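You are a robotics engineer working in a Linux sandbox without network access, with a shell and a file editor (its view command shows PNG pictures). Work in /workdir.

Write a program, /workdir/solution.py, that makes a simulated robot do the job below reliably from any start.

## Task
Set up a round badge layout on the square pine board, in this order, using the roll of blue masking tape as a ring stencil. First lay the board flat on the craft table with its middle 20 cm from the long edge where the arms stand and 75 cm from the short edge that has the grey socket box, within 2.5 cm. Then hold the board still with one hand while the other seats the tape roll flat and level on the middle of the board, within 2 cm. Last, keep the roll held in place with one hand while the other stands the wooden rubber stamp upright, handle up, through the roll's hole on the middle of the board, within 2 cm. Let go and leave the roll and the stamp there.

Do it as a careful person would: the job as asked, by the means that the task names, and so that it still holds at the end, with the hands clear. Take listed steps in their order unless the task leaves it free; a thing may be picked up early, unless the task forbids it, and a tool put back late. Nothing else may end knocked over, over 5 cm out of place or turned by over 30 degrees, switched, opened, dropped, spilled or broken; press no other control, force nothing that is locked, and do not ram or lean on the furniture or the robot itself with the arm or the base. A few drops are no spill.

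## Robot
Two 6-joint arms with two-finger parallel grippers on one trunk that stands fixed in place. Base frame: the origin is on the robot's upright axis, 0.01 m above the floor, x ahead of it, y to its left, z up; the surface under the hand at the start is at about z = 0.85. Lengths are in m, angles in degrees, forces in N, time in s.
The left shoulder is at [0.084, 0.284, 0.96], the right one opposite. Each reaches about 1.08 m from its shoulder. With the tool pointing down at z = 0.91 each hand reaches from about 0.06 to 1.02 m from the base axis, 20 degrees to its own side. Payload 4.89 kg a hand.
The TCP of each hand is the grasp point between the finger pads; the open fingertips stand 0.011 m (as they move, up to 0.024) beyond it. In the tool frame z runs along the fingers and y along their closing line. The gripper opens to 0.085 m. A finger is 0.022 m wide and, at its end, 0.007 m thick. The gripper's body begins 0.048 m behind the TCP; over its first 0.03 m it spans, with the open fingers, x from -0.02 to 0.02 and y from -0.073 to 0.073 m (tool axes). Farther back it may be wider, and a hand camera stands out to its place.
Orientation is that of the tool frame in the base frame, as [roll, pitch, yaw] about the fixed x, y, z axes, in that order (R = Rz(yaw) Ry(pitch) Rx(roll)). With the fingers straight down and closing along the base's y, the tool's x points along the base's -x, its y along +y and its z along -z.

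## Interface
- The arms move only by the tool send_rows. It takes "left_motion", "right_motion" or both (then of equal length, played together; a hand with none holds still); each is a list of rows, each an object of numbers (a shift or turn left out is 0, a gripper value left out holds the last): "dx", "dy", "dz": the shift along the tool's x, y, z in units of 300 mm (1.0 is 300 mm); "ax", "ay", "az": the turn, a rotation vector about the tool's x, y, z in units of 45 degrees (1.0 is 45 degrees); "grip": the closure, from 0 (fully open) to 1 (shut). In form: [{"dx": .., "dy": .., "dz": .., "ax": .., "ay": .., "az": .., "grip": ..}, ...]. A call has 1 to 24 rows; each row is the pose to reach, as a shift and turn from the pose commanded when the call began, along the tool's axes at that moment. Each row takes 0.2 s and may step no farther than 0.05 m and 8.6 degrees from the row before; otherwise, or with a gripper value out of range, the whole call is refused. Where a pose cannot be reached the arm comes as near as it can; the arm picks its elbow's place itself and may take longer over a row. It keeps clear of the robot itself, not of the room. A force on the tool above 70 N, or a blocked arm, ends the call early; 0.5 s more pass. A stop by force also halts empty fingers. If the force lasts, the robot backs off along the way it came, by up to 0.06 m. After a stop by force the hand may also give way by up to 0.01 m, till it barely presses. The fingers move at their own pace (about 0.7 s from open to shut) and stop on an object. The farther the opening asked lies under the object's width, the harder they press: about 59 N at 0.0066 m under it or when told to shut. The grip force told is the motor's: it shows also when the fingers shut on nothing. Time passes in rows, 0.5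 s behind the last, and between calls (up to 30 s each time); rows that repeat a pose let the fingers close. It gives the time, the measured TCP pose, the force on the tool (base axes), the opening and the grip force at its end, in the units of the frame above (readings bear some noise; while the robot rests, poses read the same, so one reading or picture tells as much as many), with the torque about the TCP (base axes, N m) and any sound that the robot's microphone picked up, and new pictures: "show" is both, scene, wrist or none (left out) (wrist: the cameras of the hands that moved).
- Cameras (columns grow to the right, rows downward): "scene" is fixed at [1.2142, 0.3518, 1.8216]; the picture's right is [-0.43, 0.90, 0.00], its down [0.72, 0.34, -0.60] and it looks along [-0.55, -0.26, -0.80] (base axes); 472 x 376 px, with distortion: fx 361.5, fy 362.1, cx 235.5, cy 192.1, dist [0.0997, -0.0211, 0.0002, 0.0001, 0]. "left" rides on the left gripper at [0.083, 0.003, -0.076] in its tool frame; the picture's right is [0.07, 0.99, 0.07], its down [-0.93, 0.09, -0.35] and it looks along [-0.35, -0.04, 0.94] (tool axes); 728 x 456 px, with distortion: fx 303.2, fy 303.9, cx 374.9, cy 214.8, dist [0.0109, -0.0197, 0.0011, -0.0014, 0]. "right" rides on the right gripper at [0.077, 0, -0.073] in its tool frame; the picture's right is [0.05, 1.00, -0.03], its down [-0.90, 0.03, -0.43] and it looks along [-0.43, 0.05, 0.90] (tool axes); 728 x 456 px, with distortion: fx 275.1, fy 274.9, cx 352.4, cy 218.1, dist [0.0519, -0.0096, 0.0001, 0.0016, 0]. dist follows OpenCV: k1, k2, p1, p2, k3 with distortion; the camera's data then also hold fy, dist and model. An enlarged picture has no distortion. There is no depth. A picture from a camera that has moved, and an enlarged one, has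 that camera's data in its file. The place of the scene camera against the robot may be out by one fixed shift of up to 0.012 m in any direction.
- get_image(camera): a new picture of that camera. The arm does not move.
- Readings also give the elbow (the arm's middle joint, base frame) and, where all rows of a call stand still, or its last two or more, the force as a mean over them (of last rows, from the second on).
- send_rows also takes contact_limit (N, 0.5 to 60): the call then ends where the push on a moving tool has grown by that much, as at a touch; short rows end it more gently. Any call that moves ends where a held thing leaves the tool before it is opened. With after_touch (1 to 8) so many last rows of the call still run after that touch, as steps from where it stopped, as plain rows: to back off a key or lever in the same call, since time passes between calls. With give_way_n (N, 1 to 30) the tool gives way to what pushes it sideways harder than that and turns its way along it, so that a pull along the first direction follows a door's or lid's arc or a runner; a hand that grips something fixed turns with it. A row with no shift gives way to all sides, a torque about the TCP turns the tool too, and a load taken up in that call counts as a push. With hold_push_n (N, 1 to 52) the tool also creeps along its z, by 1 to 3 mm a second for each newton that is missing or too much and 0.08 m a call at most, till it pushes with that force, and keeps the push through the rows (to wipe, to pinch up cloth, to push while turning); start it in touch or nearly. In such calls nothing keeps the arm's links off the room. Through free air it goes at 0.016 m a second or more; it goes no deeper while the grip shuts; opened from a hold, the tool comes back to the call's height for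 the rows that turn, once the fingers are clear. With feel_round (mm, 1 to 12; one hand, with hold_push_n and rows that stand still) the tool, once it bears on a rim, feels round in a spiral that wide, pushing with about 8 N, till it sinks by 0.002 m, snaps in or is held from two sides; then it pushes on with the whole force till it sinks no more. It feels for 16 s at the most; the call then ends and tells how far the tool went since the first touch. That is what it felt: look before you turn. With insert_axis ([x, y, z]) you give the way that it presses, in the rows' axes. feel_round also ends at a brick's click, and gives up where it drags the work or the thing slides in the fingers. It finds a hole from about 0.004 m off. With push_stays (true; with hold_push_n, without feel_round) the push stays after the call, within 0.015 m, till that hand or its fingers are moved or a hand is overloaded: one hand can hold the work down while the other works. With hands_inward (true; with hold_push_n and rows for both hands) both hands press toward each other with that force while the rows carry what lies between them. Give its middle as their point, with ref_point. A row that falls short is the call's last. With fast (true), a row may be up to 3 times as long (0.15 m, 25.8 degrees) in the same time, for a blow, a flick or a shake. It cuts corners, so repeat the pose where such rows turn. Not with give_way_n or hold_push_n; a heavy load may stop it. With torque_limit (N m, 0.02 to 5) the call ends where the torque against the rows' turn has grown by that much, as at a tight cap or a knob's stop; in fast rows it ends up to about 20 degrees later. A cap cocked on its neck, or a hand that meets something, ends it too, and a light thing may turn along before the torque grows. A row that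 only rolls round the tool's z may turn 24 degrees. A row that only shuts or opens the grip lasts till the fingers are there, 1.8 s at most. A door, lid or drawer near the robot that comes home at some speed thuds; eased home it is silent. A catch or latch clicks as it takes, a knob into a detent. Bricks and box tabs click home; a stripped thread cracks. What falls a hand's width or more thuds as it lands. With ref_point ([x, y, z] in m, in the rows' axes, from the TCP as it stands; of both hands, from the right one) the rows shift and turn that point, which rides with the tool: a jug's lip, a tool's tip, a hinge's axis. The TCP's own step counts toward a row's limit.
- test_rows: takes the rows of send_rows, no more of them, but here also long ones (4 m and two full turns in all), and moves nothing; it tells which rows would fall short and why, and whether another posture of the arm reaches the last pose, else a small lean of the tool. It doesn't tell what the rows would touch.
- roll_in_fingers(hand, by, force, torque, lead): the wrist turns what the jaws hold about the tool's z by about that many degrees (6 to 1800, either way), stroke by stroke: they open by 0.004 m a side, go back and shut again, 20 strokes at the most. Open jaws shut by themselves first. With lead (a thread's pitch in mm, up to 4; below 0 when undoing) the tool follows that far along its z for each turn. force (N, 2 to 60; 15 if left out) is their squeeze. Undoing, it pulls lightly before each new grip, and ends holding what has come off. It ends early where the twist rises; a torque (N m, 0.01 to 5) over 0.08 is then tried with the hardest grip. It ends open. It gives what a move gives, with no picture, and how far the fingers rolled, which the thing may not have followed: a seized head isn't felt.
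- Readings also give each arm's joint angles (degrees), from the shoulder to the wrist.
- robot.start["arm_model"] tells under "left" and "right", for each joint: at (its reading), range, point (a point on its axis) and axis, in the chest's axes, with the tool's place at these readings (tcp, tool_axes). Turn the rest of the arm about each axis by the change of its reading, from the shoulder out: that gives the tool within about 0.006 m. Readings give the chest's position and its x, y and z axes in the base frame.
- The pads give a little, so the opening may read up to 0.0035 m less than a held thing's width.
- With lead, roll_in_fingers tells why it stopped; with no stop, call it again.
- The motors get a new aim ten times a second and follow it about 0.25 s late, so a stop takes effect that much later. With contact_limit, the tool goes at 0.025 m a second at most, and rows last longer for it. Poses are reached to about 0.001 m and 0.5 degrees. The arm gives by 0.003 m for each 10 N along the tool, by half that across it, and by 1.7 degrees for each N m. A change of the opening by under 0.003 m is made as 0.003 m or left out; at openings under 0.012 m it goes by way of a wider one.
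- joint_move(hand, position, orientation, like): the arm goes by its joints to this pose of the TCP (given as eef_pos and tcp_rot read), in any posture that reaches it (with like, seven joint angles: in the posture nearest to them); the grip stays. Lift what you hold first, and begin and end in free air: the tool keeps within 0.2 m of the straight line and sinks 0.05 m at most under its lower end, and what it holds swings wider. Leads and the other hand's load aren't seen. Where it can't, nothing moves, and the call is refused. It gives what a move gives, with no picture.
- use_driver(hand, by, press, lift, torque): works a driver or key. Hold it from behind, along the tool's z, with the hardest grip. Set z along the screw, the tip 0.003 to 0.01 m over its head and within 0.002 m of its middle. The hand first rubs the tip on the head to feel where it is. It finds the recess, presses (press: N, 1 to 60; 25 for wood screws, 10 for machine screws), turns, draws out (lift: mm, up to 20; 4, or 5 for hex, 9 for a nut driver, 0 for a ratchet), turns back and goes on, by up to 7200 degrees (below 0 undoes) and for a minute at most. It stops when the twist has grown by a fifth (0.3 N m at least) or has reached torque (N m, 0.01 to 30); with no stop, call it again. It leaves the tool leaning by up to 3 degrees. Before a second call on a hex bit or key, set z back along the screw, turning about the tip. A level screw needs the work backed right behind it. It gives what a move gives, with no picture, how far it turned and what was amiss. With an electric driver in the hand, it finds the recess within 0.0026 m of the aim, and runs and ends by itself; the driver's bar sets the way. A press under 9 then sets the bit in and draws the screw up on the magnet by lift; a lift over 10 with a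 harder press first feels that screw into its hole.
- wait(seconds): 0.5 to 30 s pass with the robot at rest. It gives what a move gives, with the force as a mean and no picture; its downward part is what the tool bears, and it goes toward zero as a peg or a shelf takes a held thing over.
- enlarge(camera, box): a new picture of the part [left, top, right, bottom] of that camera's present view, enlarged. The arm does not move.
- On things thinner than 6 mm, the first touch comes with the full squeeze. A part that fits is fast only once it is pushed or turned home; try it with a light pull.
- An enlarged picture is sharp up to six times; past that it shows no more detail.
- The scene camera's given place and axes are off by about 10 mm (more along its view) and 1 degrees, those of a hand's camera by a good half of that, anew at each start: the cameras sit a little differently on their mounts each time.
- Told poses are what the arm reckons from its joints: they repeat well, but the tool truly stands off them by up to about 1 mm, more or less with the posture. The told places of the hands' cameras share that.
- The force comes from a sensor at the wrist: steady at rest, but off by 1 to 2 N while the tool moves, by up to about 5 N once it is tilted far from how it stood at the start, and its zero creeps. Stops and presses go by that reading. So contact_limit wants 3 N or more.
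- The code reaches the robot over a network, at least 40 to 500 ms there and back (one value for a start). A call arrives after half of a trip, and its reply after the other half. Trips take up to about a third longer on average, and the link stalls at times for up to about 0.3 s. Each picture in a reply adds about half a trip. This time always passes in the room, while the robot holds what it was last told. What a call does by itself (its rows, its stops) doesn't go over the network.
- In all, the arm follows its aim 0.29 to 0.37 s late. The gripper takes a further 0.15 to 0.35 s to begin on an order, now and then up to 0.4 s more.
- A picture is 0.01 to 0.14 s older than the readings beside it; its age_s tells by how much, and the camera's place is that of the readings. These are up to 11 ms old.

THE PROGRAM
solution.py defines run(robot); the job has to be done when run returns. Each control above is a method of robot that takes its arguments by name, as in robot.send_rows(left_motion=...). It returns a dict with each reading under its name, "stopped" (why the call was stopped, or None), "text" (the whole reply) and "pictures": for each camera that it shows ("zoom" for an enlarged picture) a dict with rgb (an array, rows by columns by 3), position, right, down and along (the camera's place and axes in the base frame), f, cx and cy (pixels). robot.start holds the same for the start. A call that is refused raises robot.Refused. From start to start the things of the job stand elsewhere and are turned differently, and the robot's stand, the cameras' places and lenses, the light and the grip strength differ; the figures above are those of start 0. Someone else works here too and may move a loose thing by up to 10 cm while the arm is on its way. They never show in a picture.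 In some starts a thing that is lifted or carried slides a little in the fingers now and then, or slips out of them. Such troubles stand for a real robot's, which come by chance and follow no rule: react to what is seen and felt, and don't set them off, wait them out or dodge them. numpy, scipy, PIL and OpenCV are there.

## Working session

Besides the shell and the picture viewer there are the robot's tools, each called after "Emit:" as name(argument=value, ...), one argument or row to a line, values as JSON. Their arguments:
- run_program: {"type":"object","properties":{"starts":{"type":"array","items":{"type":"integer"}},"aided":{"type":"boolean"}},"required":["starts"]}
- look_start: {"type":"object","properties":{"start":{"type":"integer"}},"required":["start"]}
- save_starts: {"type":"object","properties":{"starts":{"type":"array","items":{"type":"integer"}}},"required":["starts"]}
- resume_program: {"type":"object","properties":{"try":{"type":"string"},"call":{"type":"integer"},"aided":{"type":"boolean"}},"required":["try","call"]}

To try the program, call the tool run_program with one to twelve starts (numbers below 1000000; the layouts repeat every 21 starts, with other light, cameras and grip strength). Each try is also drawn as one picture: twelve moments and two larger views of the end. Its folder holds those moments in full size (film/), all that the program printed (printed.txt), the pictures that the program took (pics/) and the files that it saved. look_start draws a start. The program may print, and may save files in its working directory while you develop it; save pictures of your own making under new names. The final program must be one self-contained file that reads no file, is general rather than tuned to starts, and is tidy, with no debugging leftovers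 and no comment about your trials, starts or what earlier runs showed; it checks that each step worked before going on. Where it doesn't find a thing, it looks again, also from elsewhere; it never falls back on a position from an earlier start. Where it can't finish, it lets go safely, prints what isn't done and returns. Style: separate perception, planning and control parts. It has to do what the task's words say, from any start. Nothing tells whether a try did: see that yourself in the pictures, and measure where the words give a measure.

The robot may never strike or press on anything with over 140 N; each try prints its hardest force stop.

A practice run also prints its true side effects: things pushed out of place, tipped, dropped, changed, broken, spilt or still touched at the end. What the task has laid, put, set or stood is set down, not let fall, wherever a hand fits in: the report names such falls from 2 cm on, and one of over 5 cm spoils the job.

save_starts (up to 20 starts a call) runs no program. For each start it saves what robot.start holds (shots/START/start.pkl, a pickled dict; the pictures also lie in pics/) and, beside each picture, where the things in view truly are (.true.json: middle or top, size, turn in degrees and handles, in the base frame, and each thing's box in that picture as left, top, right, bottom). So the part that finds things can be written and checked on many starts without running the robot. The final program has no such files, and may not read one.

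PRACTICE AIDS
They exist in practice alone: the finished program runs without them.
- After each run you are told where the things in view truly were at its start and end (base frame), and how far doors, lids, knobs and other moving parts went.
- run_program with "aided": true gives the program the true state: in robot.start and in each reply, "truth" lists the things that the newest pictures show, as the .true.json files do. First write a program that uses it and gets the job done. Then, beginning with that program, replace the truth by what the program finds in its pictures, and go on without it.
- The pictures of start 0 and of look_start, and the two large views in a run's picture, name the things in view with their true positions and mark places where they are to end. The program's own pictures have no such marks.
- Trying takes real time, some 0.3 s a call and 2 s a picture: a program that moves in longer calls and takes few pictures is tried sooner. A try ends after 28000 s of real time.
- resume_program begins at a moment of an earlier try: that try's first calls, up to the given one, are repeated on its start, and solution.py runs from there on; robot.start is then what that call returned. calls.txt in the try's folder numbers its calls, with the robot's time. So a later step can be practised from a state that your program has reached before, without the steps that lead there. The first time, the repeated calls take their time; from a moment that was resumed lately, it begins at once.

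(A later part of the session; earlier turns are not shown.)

```bash
cd /workdir && ls -la . src dev | head -100
```

```text
.:
total 52
drwxr-xr-x   9 agent agent 4096 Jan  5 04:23 .
drwxr-xr-x  22 root  root  4096 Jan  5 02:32 ..
drwxr-xr-x   2 agent agent 4096 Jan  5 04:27 dev
drwxr-xr-x   2 agent agent 4096 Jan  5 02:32 pics
drwxr-xr-x  32 agent agent 4096 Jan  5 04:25 runs
drwxr-xr-x 102 agent agent 4096 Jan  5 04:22 shots
-rw-r--r--   1 agent agent 9025 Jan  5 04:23 solution.py
drwxr-xr-x   2 agent agent 4096 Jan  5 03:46 src
drwxr-xr-x   3 agent agent 4096 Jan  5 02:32 start0
drwxr-xr-x   2 agent agent 4096 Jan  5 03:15 view

dev:
total 1776
drwxr-xr-x 2 agent agent   4096 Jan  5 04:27 .
drwxr-xr-x 9 agent agent   4096 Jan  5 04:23 ..
-rw-r--r-- 1 agent agent   2773 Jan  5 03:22 base.py
-rw-r--r-- 1 agent agent  92548 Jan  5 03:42 cal0.pkl
-rw-r--r-- 1 agent agent  74812 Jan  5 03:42 cal1.pkl
-rw-r--r-- 1 agent agent  74668 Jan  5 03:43 cal10.pkl
-rw-r--r-- 1 agent agent  87700 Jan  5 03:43 cal11.pkl
-rw-r--r-- 1 agent agent  78508 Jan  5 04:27 cal14.pkl
-rw-r--r-- 1 agent agent  80476 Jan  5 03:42 cal2.pkl
-rw-r--r-- 1 agent agent  78484 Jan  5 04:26 cal28.pkl
-rw-r--r-- 1 agent agent  50347 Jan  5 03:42 cal3.pkl
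-rw-r--r-- 1 agent agent  76108 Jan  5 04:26 cal37.pkl
-rw-r--r-- 1 agent agent  70276 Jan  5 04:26 cal39.pkl
-rw-r--r-- 1 agent agent  80116 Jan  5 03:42 cal4.pkl
-rw-r--r-- 1 agent agent  56323 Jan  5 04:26 cal42.pkl
-rw-r--r-- 1 agent agent  70420 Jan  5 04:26 cal43.pkl
-rw-r--r-- 1 agent agent  98884 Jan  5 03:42 cal5.pkl
-rw-r--r-- 1 agent agent  67516 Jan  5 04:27 cal53.pkl
-rw-r--r-- 1 agent agent  66892 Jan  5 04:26 cal55.pkl
-rw-r--r-- 1 agent agent 114532 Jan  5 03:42 cal6.pkl
-rw-r--r-- 1 agent agent  67372 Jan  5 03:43 cal7.pkl
-rw-r--r-- 1 agent agent  84820 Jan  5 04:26 cal71.pkl
-rw-r--r-- 1 agent agent  90244 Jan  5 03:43 cal8.pkl
-rw-r--r-- 1 agent agent  80428 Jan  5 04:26 cal88.pkl
-rw-r--r-- 1 agent agent  58603 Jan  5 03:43 cal9.pkl
-rw-r--r-- 1 agent agent   1699 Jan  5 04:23 lib.py
-rw-r--r-- 1 agent agent   2024 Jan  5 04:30 o1
-rw-r--r-- 1 agent agent   1014 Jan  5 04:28 o2
-rw-r--r-- 1 agent agent    661 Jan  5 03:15 sheet.py
-rw-r--r-- 1 agent agent    640 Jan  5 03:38 surveyposes.py
-rw-r--r-- 1 agent agent   8544 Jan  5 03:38 t.py
-rw-r--r-- 1 agent agent    553 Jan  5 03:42 t_cal.py
-rw-r--r-- 1 agent agent   1067 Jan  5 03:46 t_find.py
-rw-r--r-- 1 agent agent   1140 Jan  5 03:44 t_hull.py
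-rw-r--r-- 1 agent agent   1407 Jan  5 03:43 t_mos.py
-rw-r--r-- 1 agent agent    448 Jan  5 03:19 truth.py

src:
total 48
drwxr-xr-x 2 agent agent  4096 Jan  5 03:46 .
drwxr-xr-x 9 agent agent  4096 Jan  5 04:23 ..
-rw-r--r-- 1 agent agent  4761 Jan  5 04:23 a_head.py
-rw-r--r-- 1 agent agent  6369 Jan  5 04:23 c1_view.py
-rw-r--r-- 1 agent agent  5186 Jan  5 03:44 c2_table.py
-rw-r--r-- 1 agent agent 11312 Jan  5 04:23 c3_things.py
-rw-r--r-- 1 agent agent  2971 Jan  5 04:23 p1_arm.py
```

```bash
cd /workdir && cat src/a_head.py src/c1_view.py
```

```text
"""Round badge layout: board on its mark, tape roll on the board, stamp in the roll.

The file has four parts: geometry, perception, planning and control.
Lengths are in m and angles in degrees. A hand's pose is [x, y, z, yaw, pitch, roll]
in the base frame. With all three angles zero the fingers point down and the camera is on
the robot's side; a positive pitch leans the hand so that the camera comes on top.
"""
from dataclasses import dataclass, replace
from itertools import combinations, product

import cv2
import numpy as np
from scipy import ndimage
from scipy.optimize import least_squares
from scipy.sparse import csr_matrix
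from scipy.sparse.csgraph import dijkstra
from scipy.spatial.transform import Rotation

HANDS = ("left", "right")
OTHER = {"left": "right", "right": "left"}

# The task's measures.
FROM_LONG_EDGE, FROM_SHORT_EDGE = 0.20, 0.75
BOARD_TOLERANCE, CENTRE_TOLERANCE = 0.025, 0.02

# Nominal sizes of the things; their scale is measured in the pictures.
BOARD_HALF, BOARD_HEIGHT = 0.095, 0.012
ROLL_OUTER, ROLL_CORE, ROLL_HOLE, ROLL_HEIGHT = 0.056, 0.041, 0.038, 0.025
BLOCK_HALF, BLOCK_HEIGHT = (0.031, 0.016), 0.020
KNOB_RADIUS, KNOB_HEIGHT = 0.015, 0.063

FULL_OPENING = 0.085

# The part of the room that is mapped, and the map's cells.
WORKSPACE = np.array([[0.40, -0.95], [1.20, 0.95]])
MAP_CELL, MAP_LAYER = 0.005, 0.01
MAP_HEIGHTS = np.arange(0.005, 0.26, MAP_LAYER)


class Trouble(Exception):
    """A step cannot go on as planned."""


# ======================================================================================
# Geometry
# ======================================================================================

def heading(angle):
    """Unit vectors in the plane."""
    angle = np.radians(angle)
    return np.stack([np.cos(angle), np.sin(angle)], -1)


def bearing(vector):
    vector = np.asarray(vector)
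    return np.degrees(np.arctan2(vector[..., 1], vector[..., 0]))


def turned(vector, angle):
    """Plane vectors turned about the upright axis."""
    vector = np.asarray(vector, float)
    return vector[..., :1] * heading(angle) + vector[..., 1:] * heading(np.add(angle, 90))


def wrapped(angle, period=360):
    return (angle + period / 2) % period - period / 2


def length(vector):
    return np.linalg.norm(vector, axis=-1)


def unit(vector):
    return vector / np.maximum(length(vector), 1e-12)[..., None]


def at_height(xy, z):
    xy = np.asarray(xy, float)
    return np.concatenate([xy, np.broadcast_to(z, xy.shape[:-1])[..., None]], -1)


def make_pose(xy, z, yaw=0.0, pitch=0.0, roll=0.0):
    return np.array([xy[0], xy[1], z, yaw, pitch, roll], float)


def raised(pose, by):
    return pose + [0, 0, by, 0, 0, 0]


FINGERS_DOWN = np.diag([-1.0, 1.0, -1.0])


def tool_axes(pose):
    """The tool's axes, as columns, for one pose or a list of poses."""
    angles = np.asarray(pose)[..., 3:]
    return Rotation.from_euler("ZYX", angles, degrees=True).as_matrix() @ FINGERS_DOWN


def pose_from_reading(reading, hand):
    axes = Rotation.from_euler("xyz", reading[f"{hand}_tcp_rot"], degrees=True).as_matrix()
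    angles = Rotation.from_matrix(axes @ FINGERS_DOWN).as_euler("ZYX", degrees=True)
    return np.r_[reading[f"{hand}_eef_pos"], angles]


def fingertip_reach(opening):
    """How far the fingertips stand beyond the TCP; they swing on an arc as they close."""
    return np.sqrt(0.057 ** 2 - (opening / 2 - 0.006) ** 2) - 0.0329


def finger_balls(opening):
    """Balls [x, y, z, radius] in the tool frame that cover the fingers and the palm."""
    tip, y = fingertip_reach(opening), opening / 2
    one = [[x, y + 0.005, tip - back, 0.0075]
           for x in (-0.005, 0.005) for back in (0.007, 0.018, 0.03)]
    one += [[0, y + 0.016, tip - 0.048, 0.018], [0, y / 2 + 0.032, -0.06, 0.02],
            [0, y / 2 + 0.008, -0.055, 0.02], [0, 0.05, -0.088, 0.02]]
    return np.vstack([one, np.multiply(one, [1, -1, 1, 1]), [0, 0, -0.07, 0.024]])


# Balls in the tool frame round the gripper's barrel, its cable box and the camera.
BARREL_BALLS = np.array(
    [[0, 0, -z, 0.043] for z in (0.115, 0.15, 0.185, 0.22, 0.26)]
    + [[-0.04, 0, -0.095, 0.025], [-0.04, 0, -0.12, 0.025],
       [0.085, 0, -0.088, 0.029], [0.055, 0, -0.11, 0.016]])
BARREL_RIM = np.array([[*(0.028 * heading(angle)), -0.078, 0.01] for angle in range(-75, 76, 30)])


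def between(poses, step, turn=7.0):
    """Poses along straight lines through the given ones, without the first."""
    path = []
    for start, end in zip(poses[:-1], poses[1:]):
        change = end - start
        count = int(np.ceil(max(length(change[:3]) / step, np.abs(change[3:]).sum() / turn, 1)))
        path.append(start + np.arange(1, count + 1)[:, None] / count * change)
    return np.vstack(path)


# ======================================================================================
# Perception
# ======================================================================================

class View:
    """One picture of a hand camera and the means to project into it."""

    def __init__(self, picture, hand, pose, opening):
        self.hand, self.pose, self.opening = hand, pose, opening
        self.rgb = np.ascontiguousarray(picture["rgb"], np.uint8)
        self.told_place = np.array(picture["position"], float)
        axes = np.array([picture["right"], picture["down"], picture["along"]], float).T
        self.told_axes = Rotation.from_matrix(axes).as_matrix()
        self.place, self.axes = self.told_place, self.told_axes
        self.focal = np.array([picture["f"], picture.get("fy", picture["f"])], float)
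        self.centre = np.array([picture["cx"], picture["cy"]], float)
        self.dist = np.array(picture.get("dist", np.zeros(5)), float)
        self.hidden = np.zeros(self.rgb.shape[:2], np.uint8)
        balls = np.vstack([finger_balls(opening), BARREL_RIM])
        self.hide(pose[:3] + balls[:, :3] @ tool_axes(pose).T, balls[:, 3] + 0.007)
        # Brightness, yellowness and redness, as logarithms: light shifts them evenly.
        red, green, blue = cv2.split(np.log(cv2.GaussianBlur(self.rgb + np.float32(6), (0, 0), 0.7)))
        self.tones = cv2.merge([(red + 2 * green + blue) / 4, (red + green) / 2 - blue, red - green])

    def correct(self, mount):
        """Apply a correction of the mount: a shift and a turn in the camera's own axes."""
        self.place = self.told_place + self.told_axes @ mount[:3]
        self.axes = self.told_axes @ Rotation.from_rotvec(mount[3:]).as_matrix()

    def hide(self, centres, radii):
        """Leave out the parts of the picture that these balls cover."""
        for centre, radius in zip(centres, radii):
            sight = unit(centre - self.place)
            if sight @ self.axes[:, 2] > 0.35:
                side = unit(np.cross(sight, self.axes[:, 0]))
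                rim = centre + radius * heading(np.arange(0, 360, 20)) @ [side, np.cross(sight, side)]
                cv2.fillPoly(self.hidden, [self.project(rim)[0].astype(np.int32)], 1)

    def project(self, points):
        """Pixels of the points, and whether each is in sight."""
        local = ((points - self.place) @ self.axes).astype(np.float32)
        depth = np.maximum(local[..., 2], 1e-3)
        x, y = local[..., 0] / depth, local[..., 1] / depth
        k1, k2, p1, p2, k3 = self.dist.tolist()
        r2 = np.minimum(x * x + y * y, 2.6)
        radial = 1 + r2 * (k1 + r2 * (k2 + r2 * k3)) + 2 * (p1 * y + p2 * x)
        pixels = np.stack([x * radial + p2 * r2, y * radial + p1 * r2], -1)
        pixels = pixels * self.focal.astype(np.float32) + self.centre.astype(np.float32)
        rows, columns = self.hidden.shape
        column = np.clip(pixels[..., 0], 0, columns - 1).astype(int)
        row = np.clip(pixels[..., 1], 0, rows - 1).astype(int)
        inside = (r2 < 2.5) & (column > 0) & (column < columns - 2) & (row > 0) & (row < rows - 2)
        return pixels, inside & (self.hidden[row, column] == 0)

    def sample(self, points, image=None):
        """The tones, or another image of this view, at the points; and which are in sight."""
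        image = self.tones if image is None else image
        pixels, seen = self.project(points)
        grid = np.resize(pixels, (seen.size // 1024 + 1, 1024, 2))
        values = cv2.remap(image, grid, None, cv2.INTER_LINEAR, borderMode=cv2.BORDER_REPLICATE)
        values = values.reshape(-1, *image.shape[2:])[:seen.size]
        return values.reshape(seen.shape + image.shape[2:]), seen

    def sight_lines(self, pixels):
        """Unit vectors through the pixels, in the camera's axes."""
        flat = ((np.asarray(pixels, float) - self.centre) / self.focal).reshape(-1, 1, 2)
        flat = cv2.undistortPointsIter(flat, np.eye(3), self.dist, None, None,
                                       (cv2.TERM_CRITERIA_COUNT, 20, 0))
        return unit(at_height(flat[:, 0], 1))


def matched_sight_lines(views):
    """Features that two pictures share: the pictures' numbers and the two sight lines."""
    sift, features = cv2.SIFT_create(1500, contrastThreshold=0.012), []
    for view in views:
        grey = cv2.createCLAHE(2.0, (6, 4)).apply(cv2.cvtColor(view.rgb, cv2.COLOR_RGB2GRAY))
        points, marks = sift.detectAndCompute(grey, 1 - view.hidden)
        features.append((view.sight_lines([point.pt for point in points]),
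                         np.sqrt(marks / marks.sum(1, keepdims=True))))
    numbers, lines = [], []
    for i, j in combinations(range(len(views)), 2):
        for best, second in cv2.BFMatcher().knnMatch(features[i][1], features[j][1], k=2):
            if best.distance < 0.75 * second.distance:
                numbers.append((i, j))
                lines.append((features[i][0][best.queryIdx], features[j][0][best.trainIdx]))
    return np.array(numbers), np.array(lines)


def calibrate_mount(views):
    """The mount correction that makes matched sight lines meet, and where they meet."""
    numbers, lines = matched_sight_lines(views)
    usual = np.r_[[0.005] * 3, [0.01] * 3]

    def rays(mount):
        for view in views:
            view.correct(mount)
        axes = np.array([view.axes for view in views])[numbers]
        return (np.array([view.place for view in views])[numbers],
                np.einsum("mkij,mkj->mki", axes, lines))

    def misses(mount):
        origin, ray = rays(mount)
        normal = np.cross((origin[:, 1] - origin[:, 0])[:, None], ray)
        return views[0].focal[0] * (normal[:, 0] * ray[:, 1]).sum(1) / length(length(normal))

    mount = np.zeros(6)
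    for gate, scale in ((15, 3.0), (4, 0.8), (1.5, 0.4)):
        keep = np.abs(misses(mount)) < gate
        mount = least_squares(lambda m: np.r_[misses(m)[keep], 0.3 * scale * m / usual], mount,
                              loss="cauchy", f_scale=scale, x_scale=usual).x
    origin, ray = rays(mount)
    normal = np.cross(ray[:, 0], ray[:, 1])
    far = (np.cross(origin[:, 1] - origin[:, 0], ray[:, 1]) * normal).sum(1) / length(normal) ** 2
    good = (np.abs(misses(mount)) < 1) & (length(normal) > 0.2) & (far > 0)
    return mount, (origin[:, 0] + far[:, None] * ray[:, 0])[good]
```

```bash
cd /workdir && cat src/c2_table.py src/p1_arm.py
```

```text
def plane_grid(low, high, cell):
    return np.stack(np.meshgrid(np.arange(low[0], high[0], cell),
                                np.arange(low[1], high[1], cell), indexing="ij"), -1)


def balance(view, paper):
    """Make the tones zero on the table's paper, given points that mostly lie on it."""
    tones, seen = view.sample(paper)
    if seen.sum() > 30:
        view.tones -= np.median(tones[seen], 0)


def mosaic(views, grid, z):
    """The median tones on a level plane, zero where no view shows it."""
    layers, sights = [], []
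    for view in views:
        tones, seen = view.sample(at_height(grid, z))
        seen &= length(grid - view.place[:2]) < 1.5 * (view.place[2] - z)
        layers.append(np.where(seen[..., None], tones, np.inf))
        sights.append(seen)
    layers, count = np.sort(layers, 0), np.sum(sights, 0)[None, ..., None]
    middle = sum(np.take_along_axis(layers, index // 2, 0) for index in (count - 1, count)) / 2
    return np.where(count > 0, middle, 0)[0].astype(np.float32), count[0, ..., 0] > 0


@dataclass
class Table:
    """The top, from the corner between the near long edge and the short edge on the right."""
    corner: np.ndarray
    yaw: float
    z: float

    def local(self, xy):
        """Distances from the long edge and from the short edge."""
        return turned(xy - self.corner, -self.yaw)

    def place(self, local):
        return self.corner + turned(local, self.yaw)


def find_table(views, features):
    """The top's height from the features on it, its edges from where the paper ends."""
    levels = np.arange(0.78, 0.94, 0.0005)
    z = levels[np.exp(-0.5 * ((features[:, 2] - levels[:, None]) / 0.002) ** 2).sum(1).argmax()]
    under_hands = np.array([view.pose[:2] for view in views])
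    middle = plane_grid(np.percentile(under_hands, [45, 0], 0).diagonal(), under_hands.max(0), 0.01)
    for view in views:
        balance(view, at_height(middle, z))
    cell = 0.003
    grid = plane_grid(*WORKSPACE, cell)
    tones, seen = mosaic(views, grid, z)
    slope = np.stack(np.gradient(cv2.GaussianBlur(np.clip(tones[..., 1], -0.2, 0), (0, 0), 1)), -1)
    edge = (length(slope) > 0.008) & ndimage.binary_erosion(seen, iterations=4)

    def strongest_line(angle, among):
        offset = grid[among] @ heading(angle)
        votes = np.bincount(np.round((offset + 2) / 0.001).astype(int),
                            slope[among] @ heading(angle), 4000)
        votes = ndimage.gaussian_filter1d(votes, 2.5)
        return votes.max(), votes.argmax() * 0.001 - 2

    yaw = max(np.arange(-20, 20, 0.1), key=lambda angle: strongest_line(angle, edge)[0])
    long_votes, long_edge = strongest_line(yaw, edge)
    depth = grid @ heading(yaw) - long_edge
    short_votes, short_edge = strongest_line(yaw + 90, edge & (depth > 0) & (depth < 0.28))
    if long_votes < 2 or short_votes < 0.5:
        return None
    return Table(turned([long_edge, short_edge], yaw), yaw, z)


def shows_socket_box(views, table):
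    """Whether something grey of a socket box's width stands on the table's short edge."""
    band = table.place(plane_grid((0.02, 0.008), (0.6, 0.024), 0.004))
    grey = (mosaic(views, band, table.z)[0][..., 1] < -0.1).mean(1) > 0.7
    return ndimage.binary_erosion(grey, np.ones(15)).any()


def unlike_paper(view):
    """The pixels that show something else than the paper, in light or shade."""
    bright, yellow, red = cv2.split(cv2.GaussianBlur(view.tones, (0, 0), 1.0))
    glare = cv2.dilate(view.rgb.max(2), np.ones((5, 5))) > 250
    tinted = (yellow < -0.06) | (yellow > 0.18) | (np.abs(red) > np.where(glare, 0.2, 0.065))
    odd = (tinted | (bright < -0.85)).astype(np.uint8)
    odd = cv2.morphologyEx(odd, cv2.MORPH_OPEN, np.ones((3, 3)))
    odd = cv2.morphologyEx(odd, cv2.MORPH_CLOSE, cv2.getStructuringElement(cv2.MORPH_ELLIPSE, (11, 11)))
    return cv2.dilate(odd, np.ones((3, 3)))


def carve_clutter(views, table):
    """Cells (x, y, layer) above the table through which hardly any view sees the paper."""
    grid = plane_grid(*WORKSPACE, MAP_CELL)
    masks = [unlike_paper(view) for view in views]
    over_table = (table.local(grid) > (0.005, 0.005)).all(-1)
    layers, open_to_doubt = [np.zeros_like(over_table)], over_table
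    for height in MAP_HEIGHTS:
        cells = at_height(grid[open_to_doubt], table.z + height)
        sights, clear = np.zeros((2, len(cells)))
        for view, mask in zip(views, masks):
            odd, seen = view.sample(cells, mask)
            spread = height / max(view.place[2] - table.z - height, 1e-3)
            behind = table.local(cells[:, :2] + spread * (cells[:, :2] - view.place[:2]))
            seen &= ((behind > 0) & (behind < (0.75, 1.75))).all(1)
            sights += seen
            clear += seen & (odd == 0)
        layer = np.zeros_like(over_table)
        layer[open_to_doubt] = (clear <= 0.18 * sights) & ((sights >= 3) | layers[-1][open_to_doubt])
        layers.append(layer)
        open_to_doubt = ndimage.binary_dilation(layer, iterations=8)
    solid = np.stack(layers[1:], -1)
    labels, _ = ndimage.label(solid, np.ones((3, 3, 3)))
    return solid & (np.bincount(labels.ravel()) > 24)[labels]


# ======================================================================================
# Planning
# ======================================================================================

class ArmModel:
    """Reach and shape of one arm, in the elbow-up posture in which it works."""

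    def __init__(self, start, hand):
        model = start["arm_model"][hand]
        point, axis = np.array(model["point"]), np.array(model["axis"])
        self.base = point[0] + start["chest position"]
        self.upper = length(np.cross(point[3] - point[1], axis[1]))
        self.fore = length(np.cross(point[4] - point[3], axis[1]))
        self.aside = (point[5] - point[0]) @ axis[1]
        self.wrist = abs((point[6] - point[5]) @ axis[5])
        self.tool = abs((model["tcp"] - point[5]) @ axis[6])

    def _chain(self, poses):
        axes = tool_axes(poses)
        top = poses[:, :3] - self.tool * axes[:, :, 2]
        out = top[:, :2] - self.base[:2]
        swing = bearing(out) - np.degrees(np.arcsin(np.clip(self.aside / length(out), -1, 1)))
        across = at_height(heading(swing + 90), 0)
        link = unit(np.cross(axes[:, :, 2], across))
        wrist = top - self.wrist * link - self.aside * across
        return axes, top, swing, across, link, wrist

    def slack(self, poses):
        """How far each pose lies inside the arm's reach; 10 degrees of roll count as 1 cm."""
        poses = np.atleast_2d(poses)
        axes, _, swing, _, link, wrist = self._chain(poses)
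        roll = np.degrees(np.arctan2((link * axes[:, :, 1]).sum(1), -(link * axes[:, :, 0]).sum(1)))
        roll = swing - poses[:, 3] + wrapped(roll - swing + poses[:, 3])
        stretch = length(wrist - self.base)
        return np.minimum.reduce([self.upper + self.fore - 0.006 - stretch, stretch - 0.25,
                                  (170 - np.abs(roll)) / 1000])

    def balls(self, poses, opening):
        """Centres (pose, ball, 3) and radii of balls round the hand, wrist and forearm."""
        poses = np.atleast_2d(poses)
        axes, top, _, across, link, wrist = self._chain(poses)
        hand = np.vstack([finger_balls(opening), BARREL_BALLS])
        centres = poses[:, None, :3] + hand[:, :3] @ axes.transpose(0, 2, 1)
        stretch = np.minimum(length(wrist - self.base), self.upper + self.fore)[:, None]
        outward = unit(wrist - self.base)
        along = (stretch ** 2 + self.upper ** 2 - self.fore ** 2) / (2 * stretch)
        rise = np.sqrt(np.maximum(self.upper ** 2 - along ** 2, 0))
        elbow = self.base + along * outward + rise * np.cross(outward, across)
        arm = [top - part * self.wrist * link for part in (0.4, 0.8, 1.2)]
        arm += [wrist + part * self.aside * across for part in (0.7, 0.4, 0.1, -0.15)]
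        arm += [wrist + part * (elbow - wrist) for part in (0.12, 0.24, 0.36, 0.5)]
        return (np.concatenate([centres, np.stack(arm, 1)], 1),
                np.r_[hand[:, 3], np.full(len(arm), 0.046)])
```

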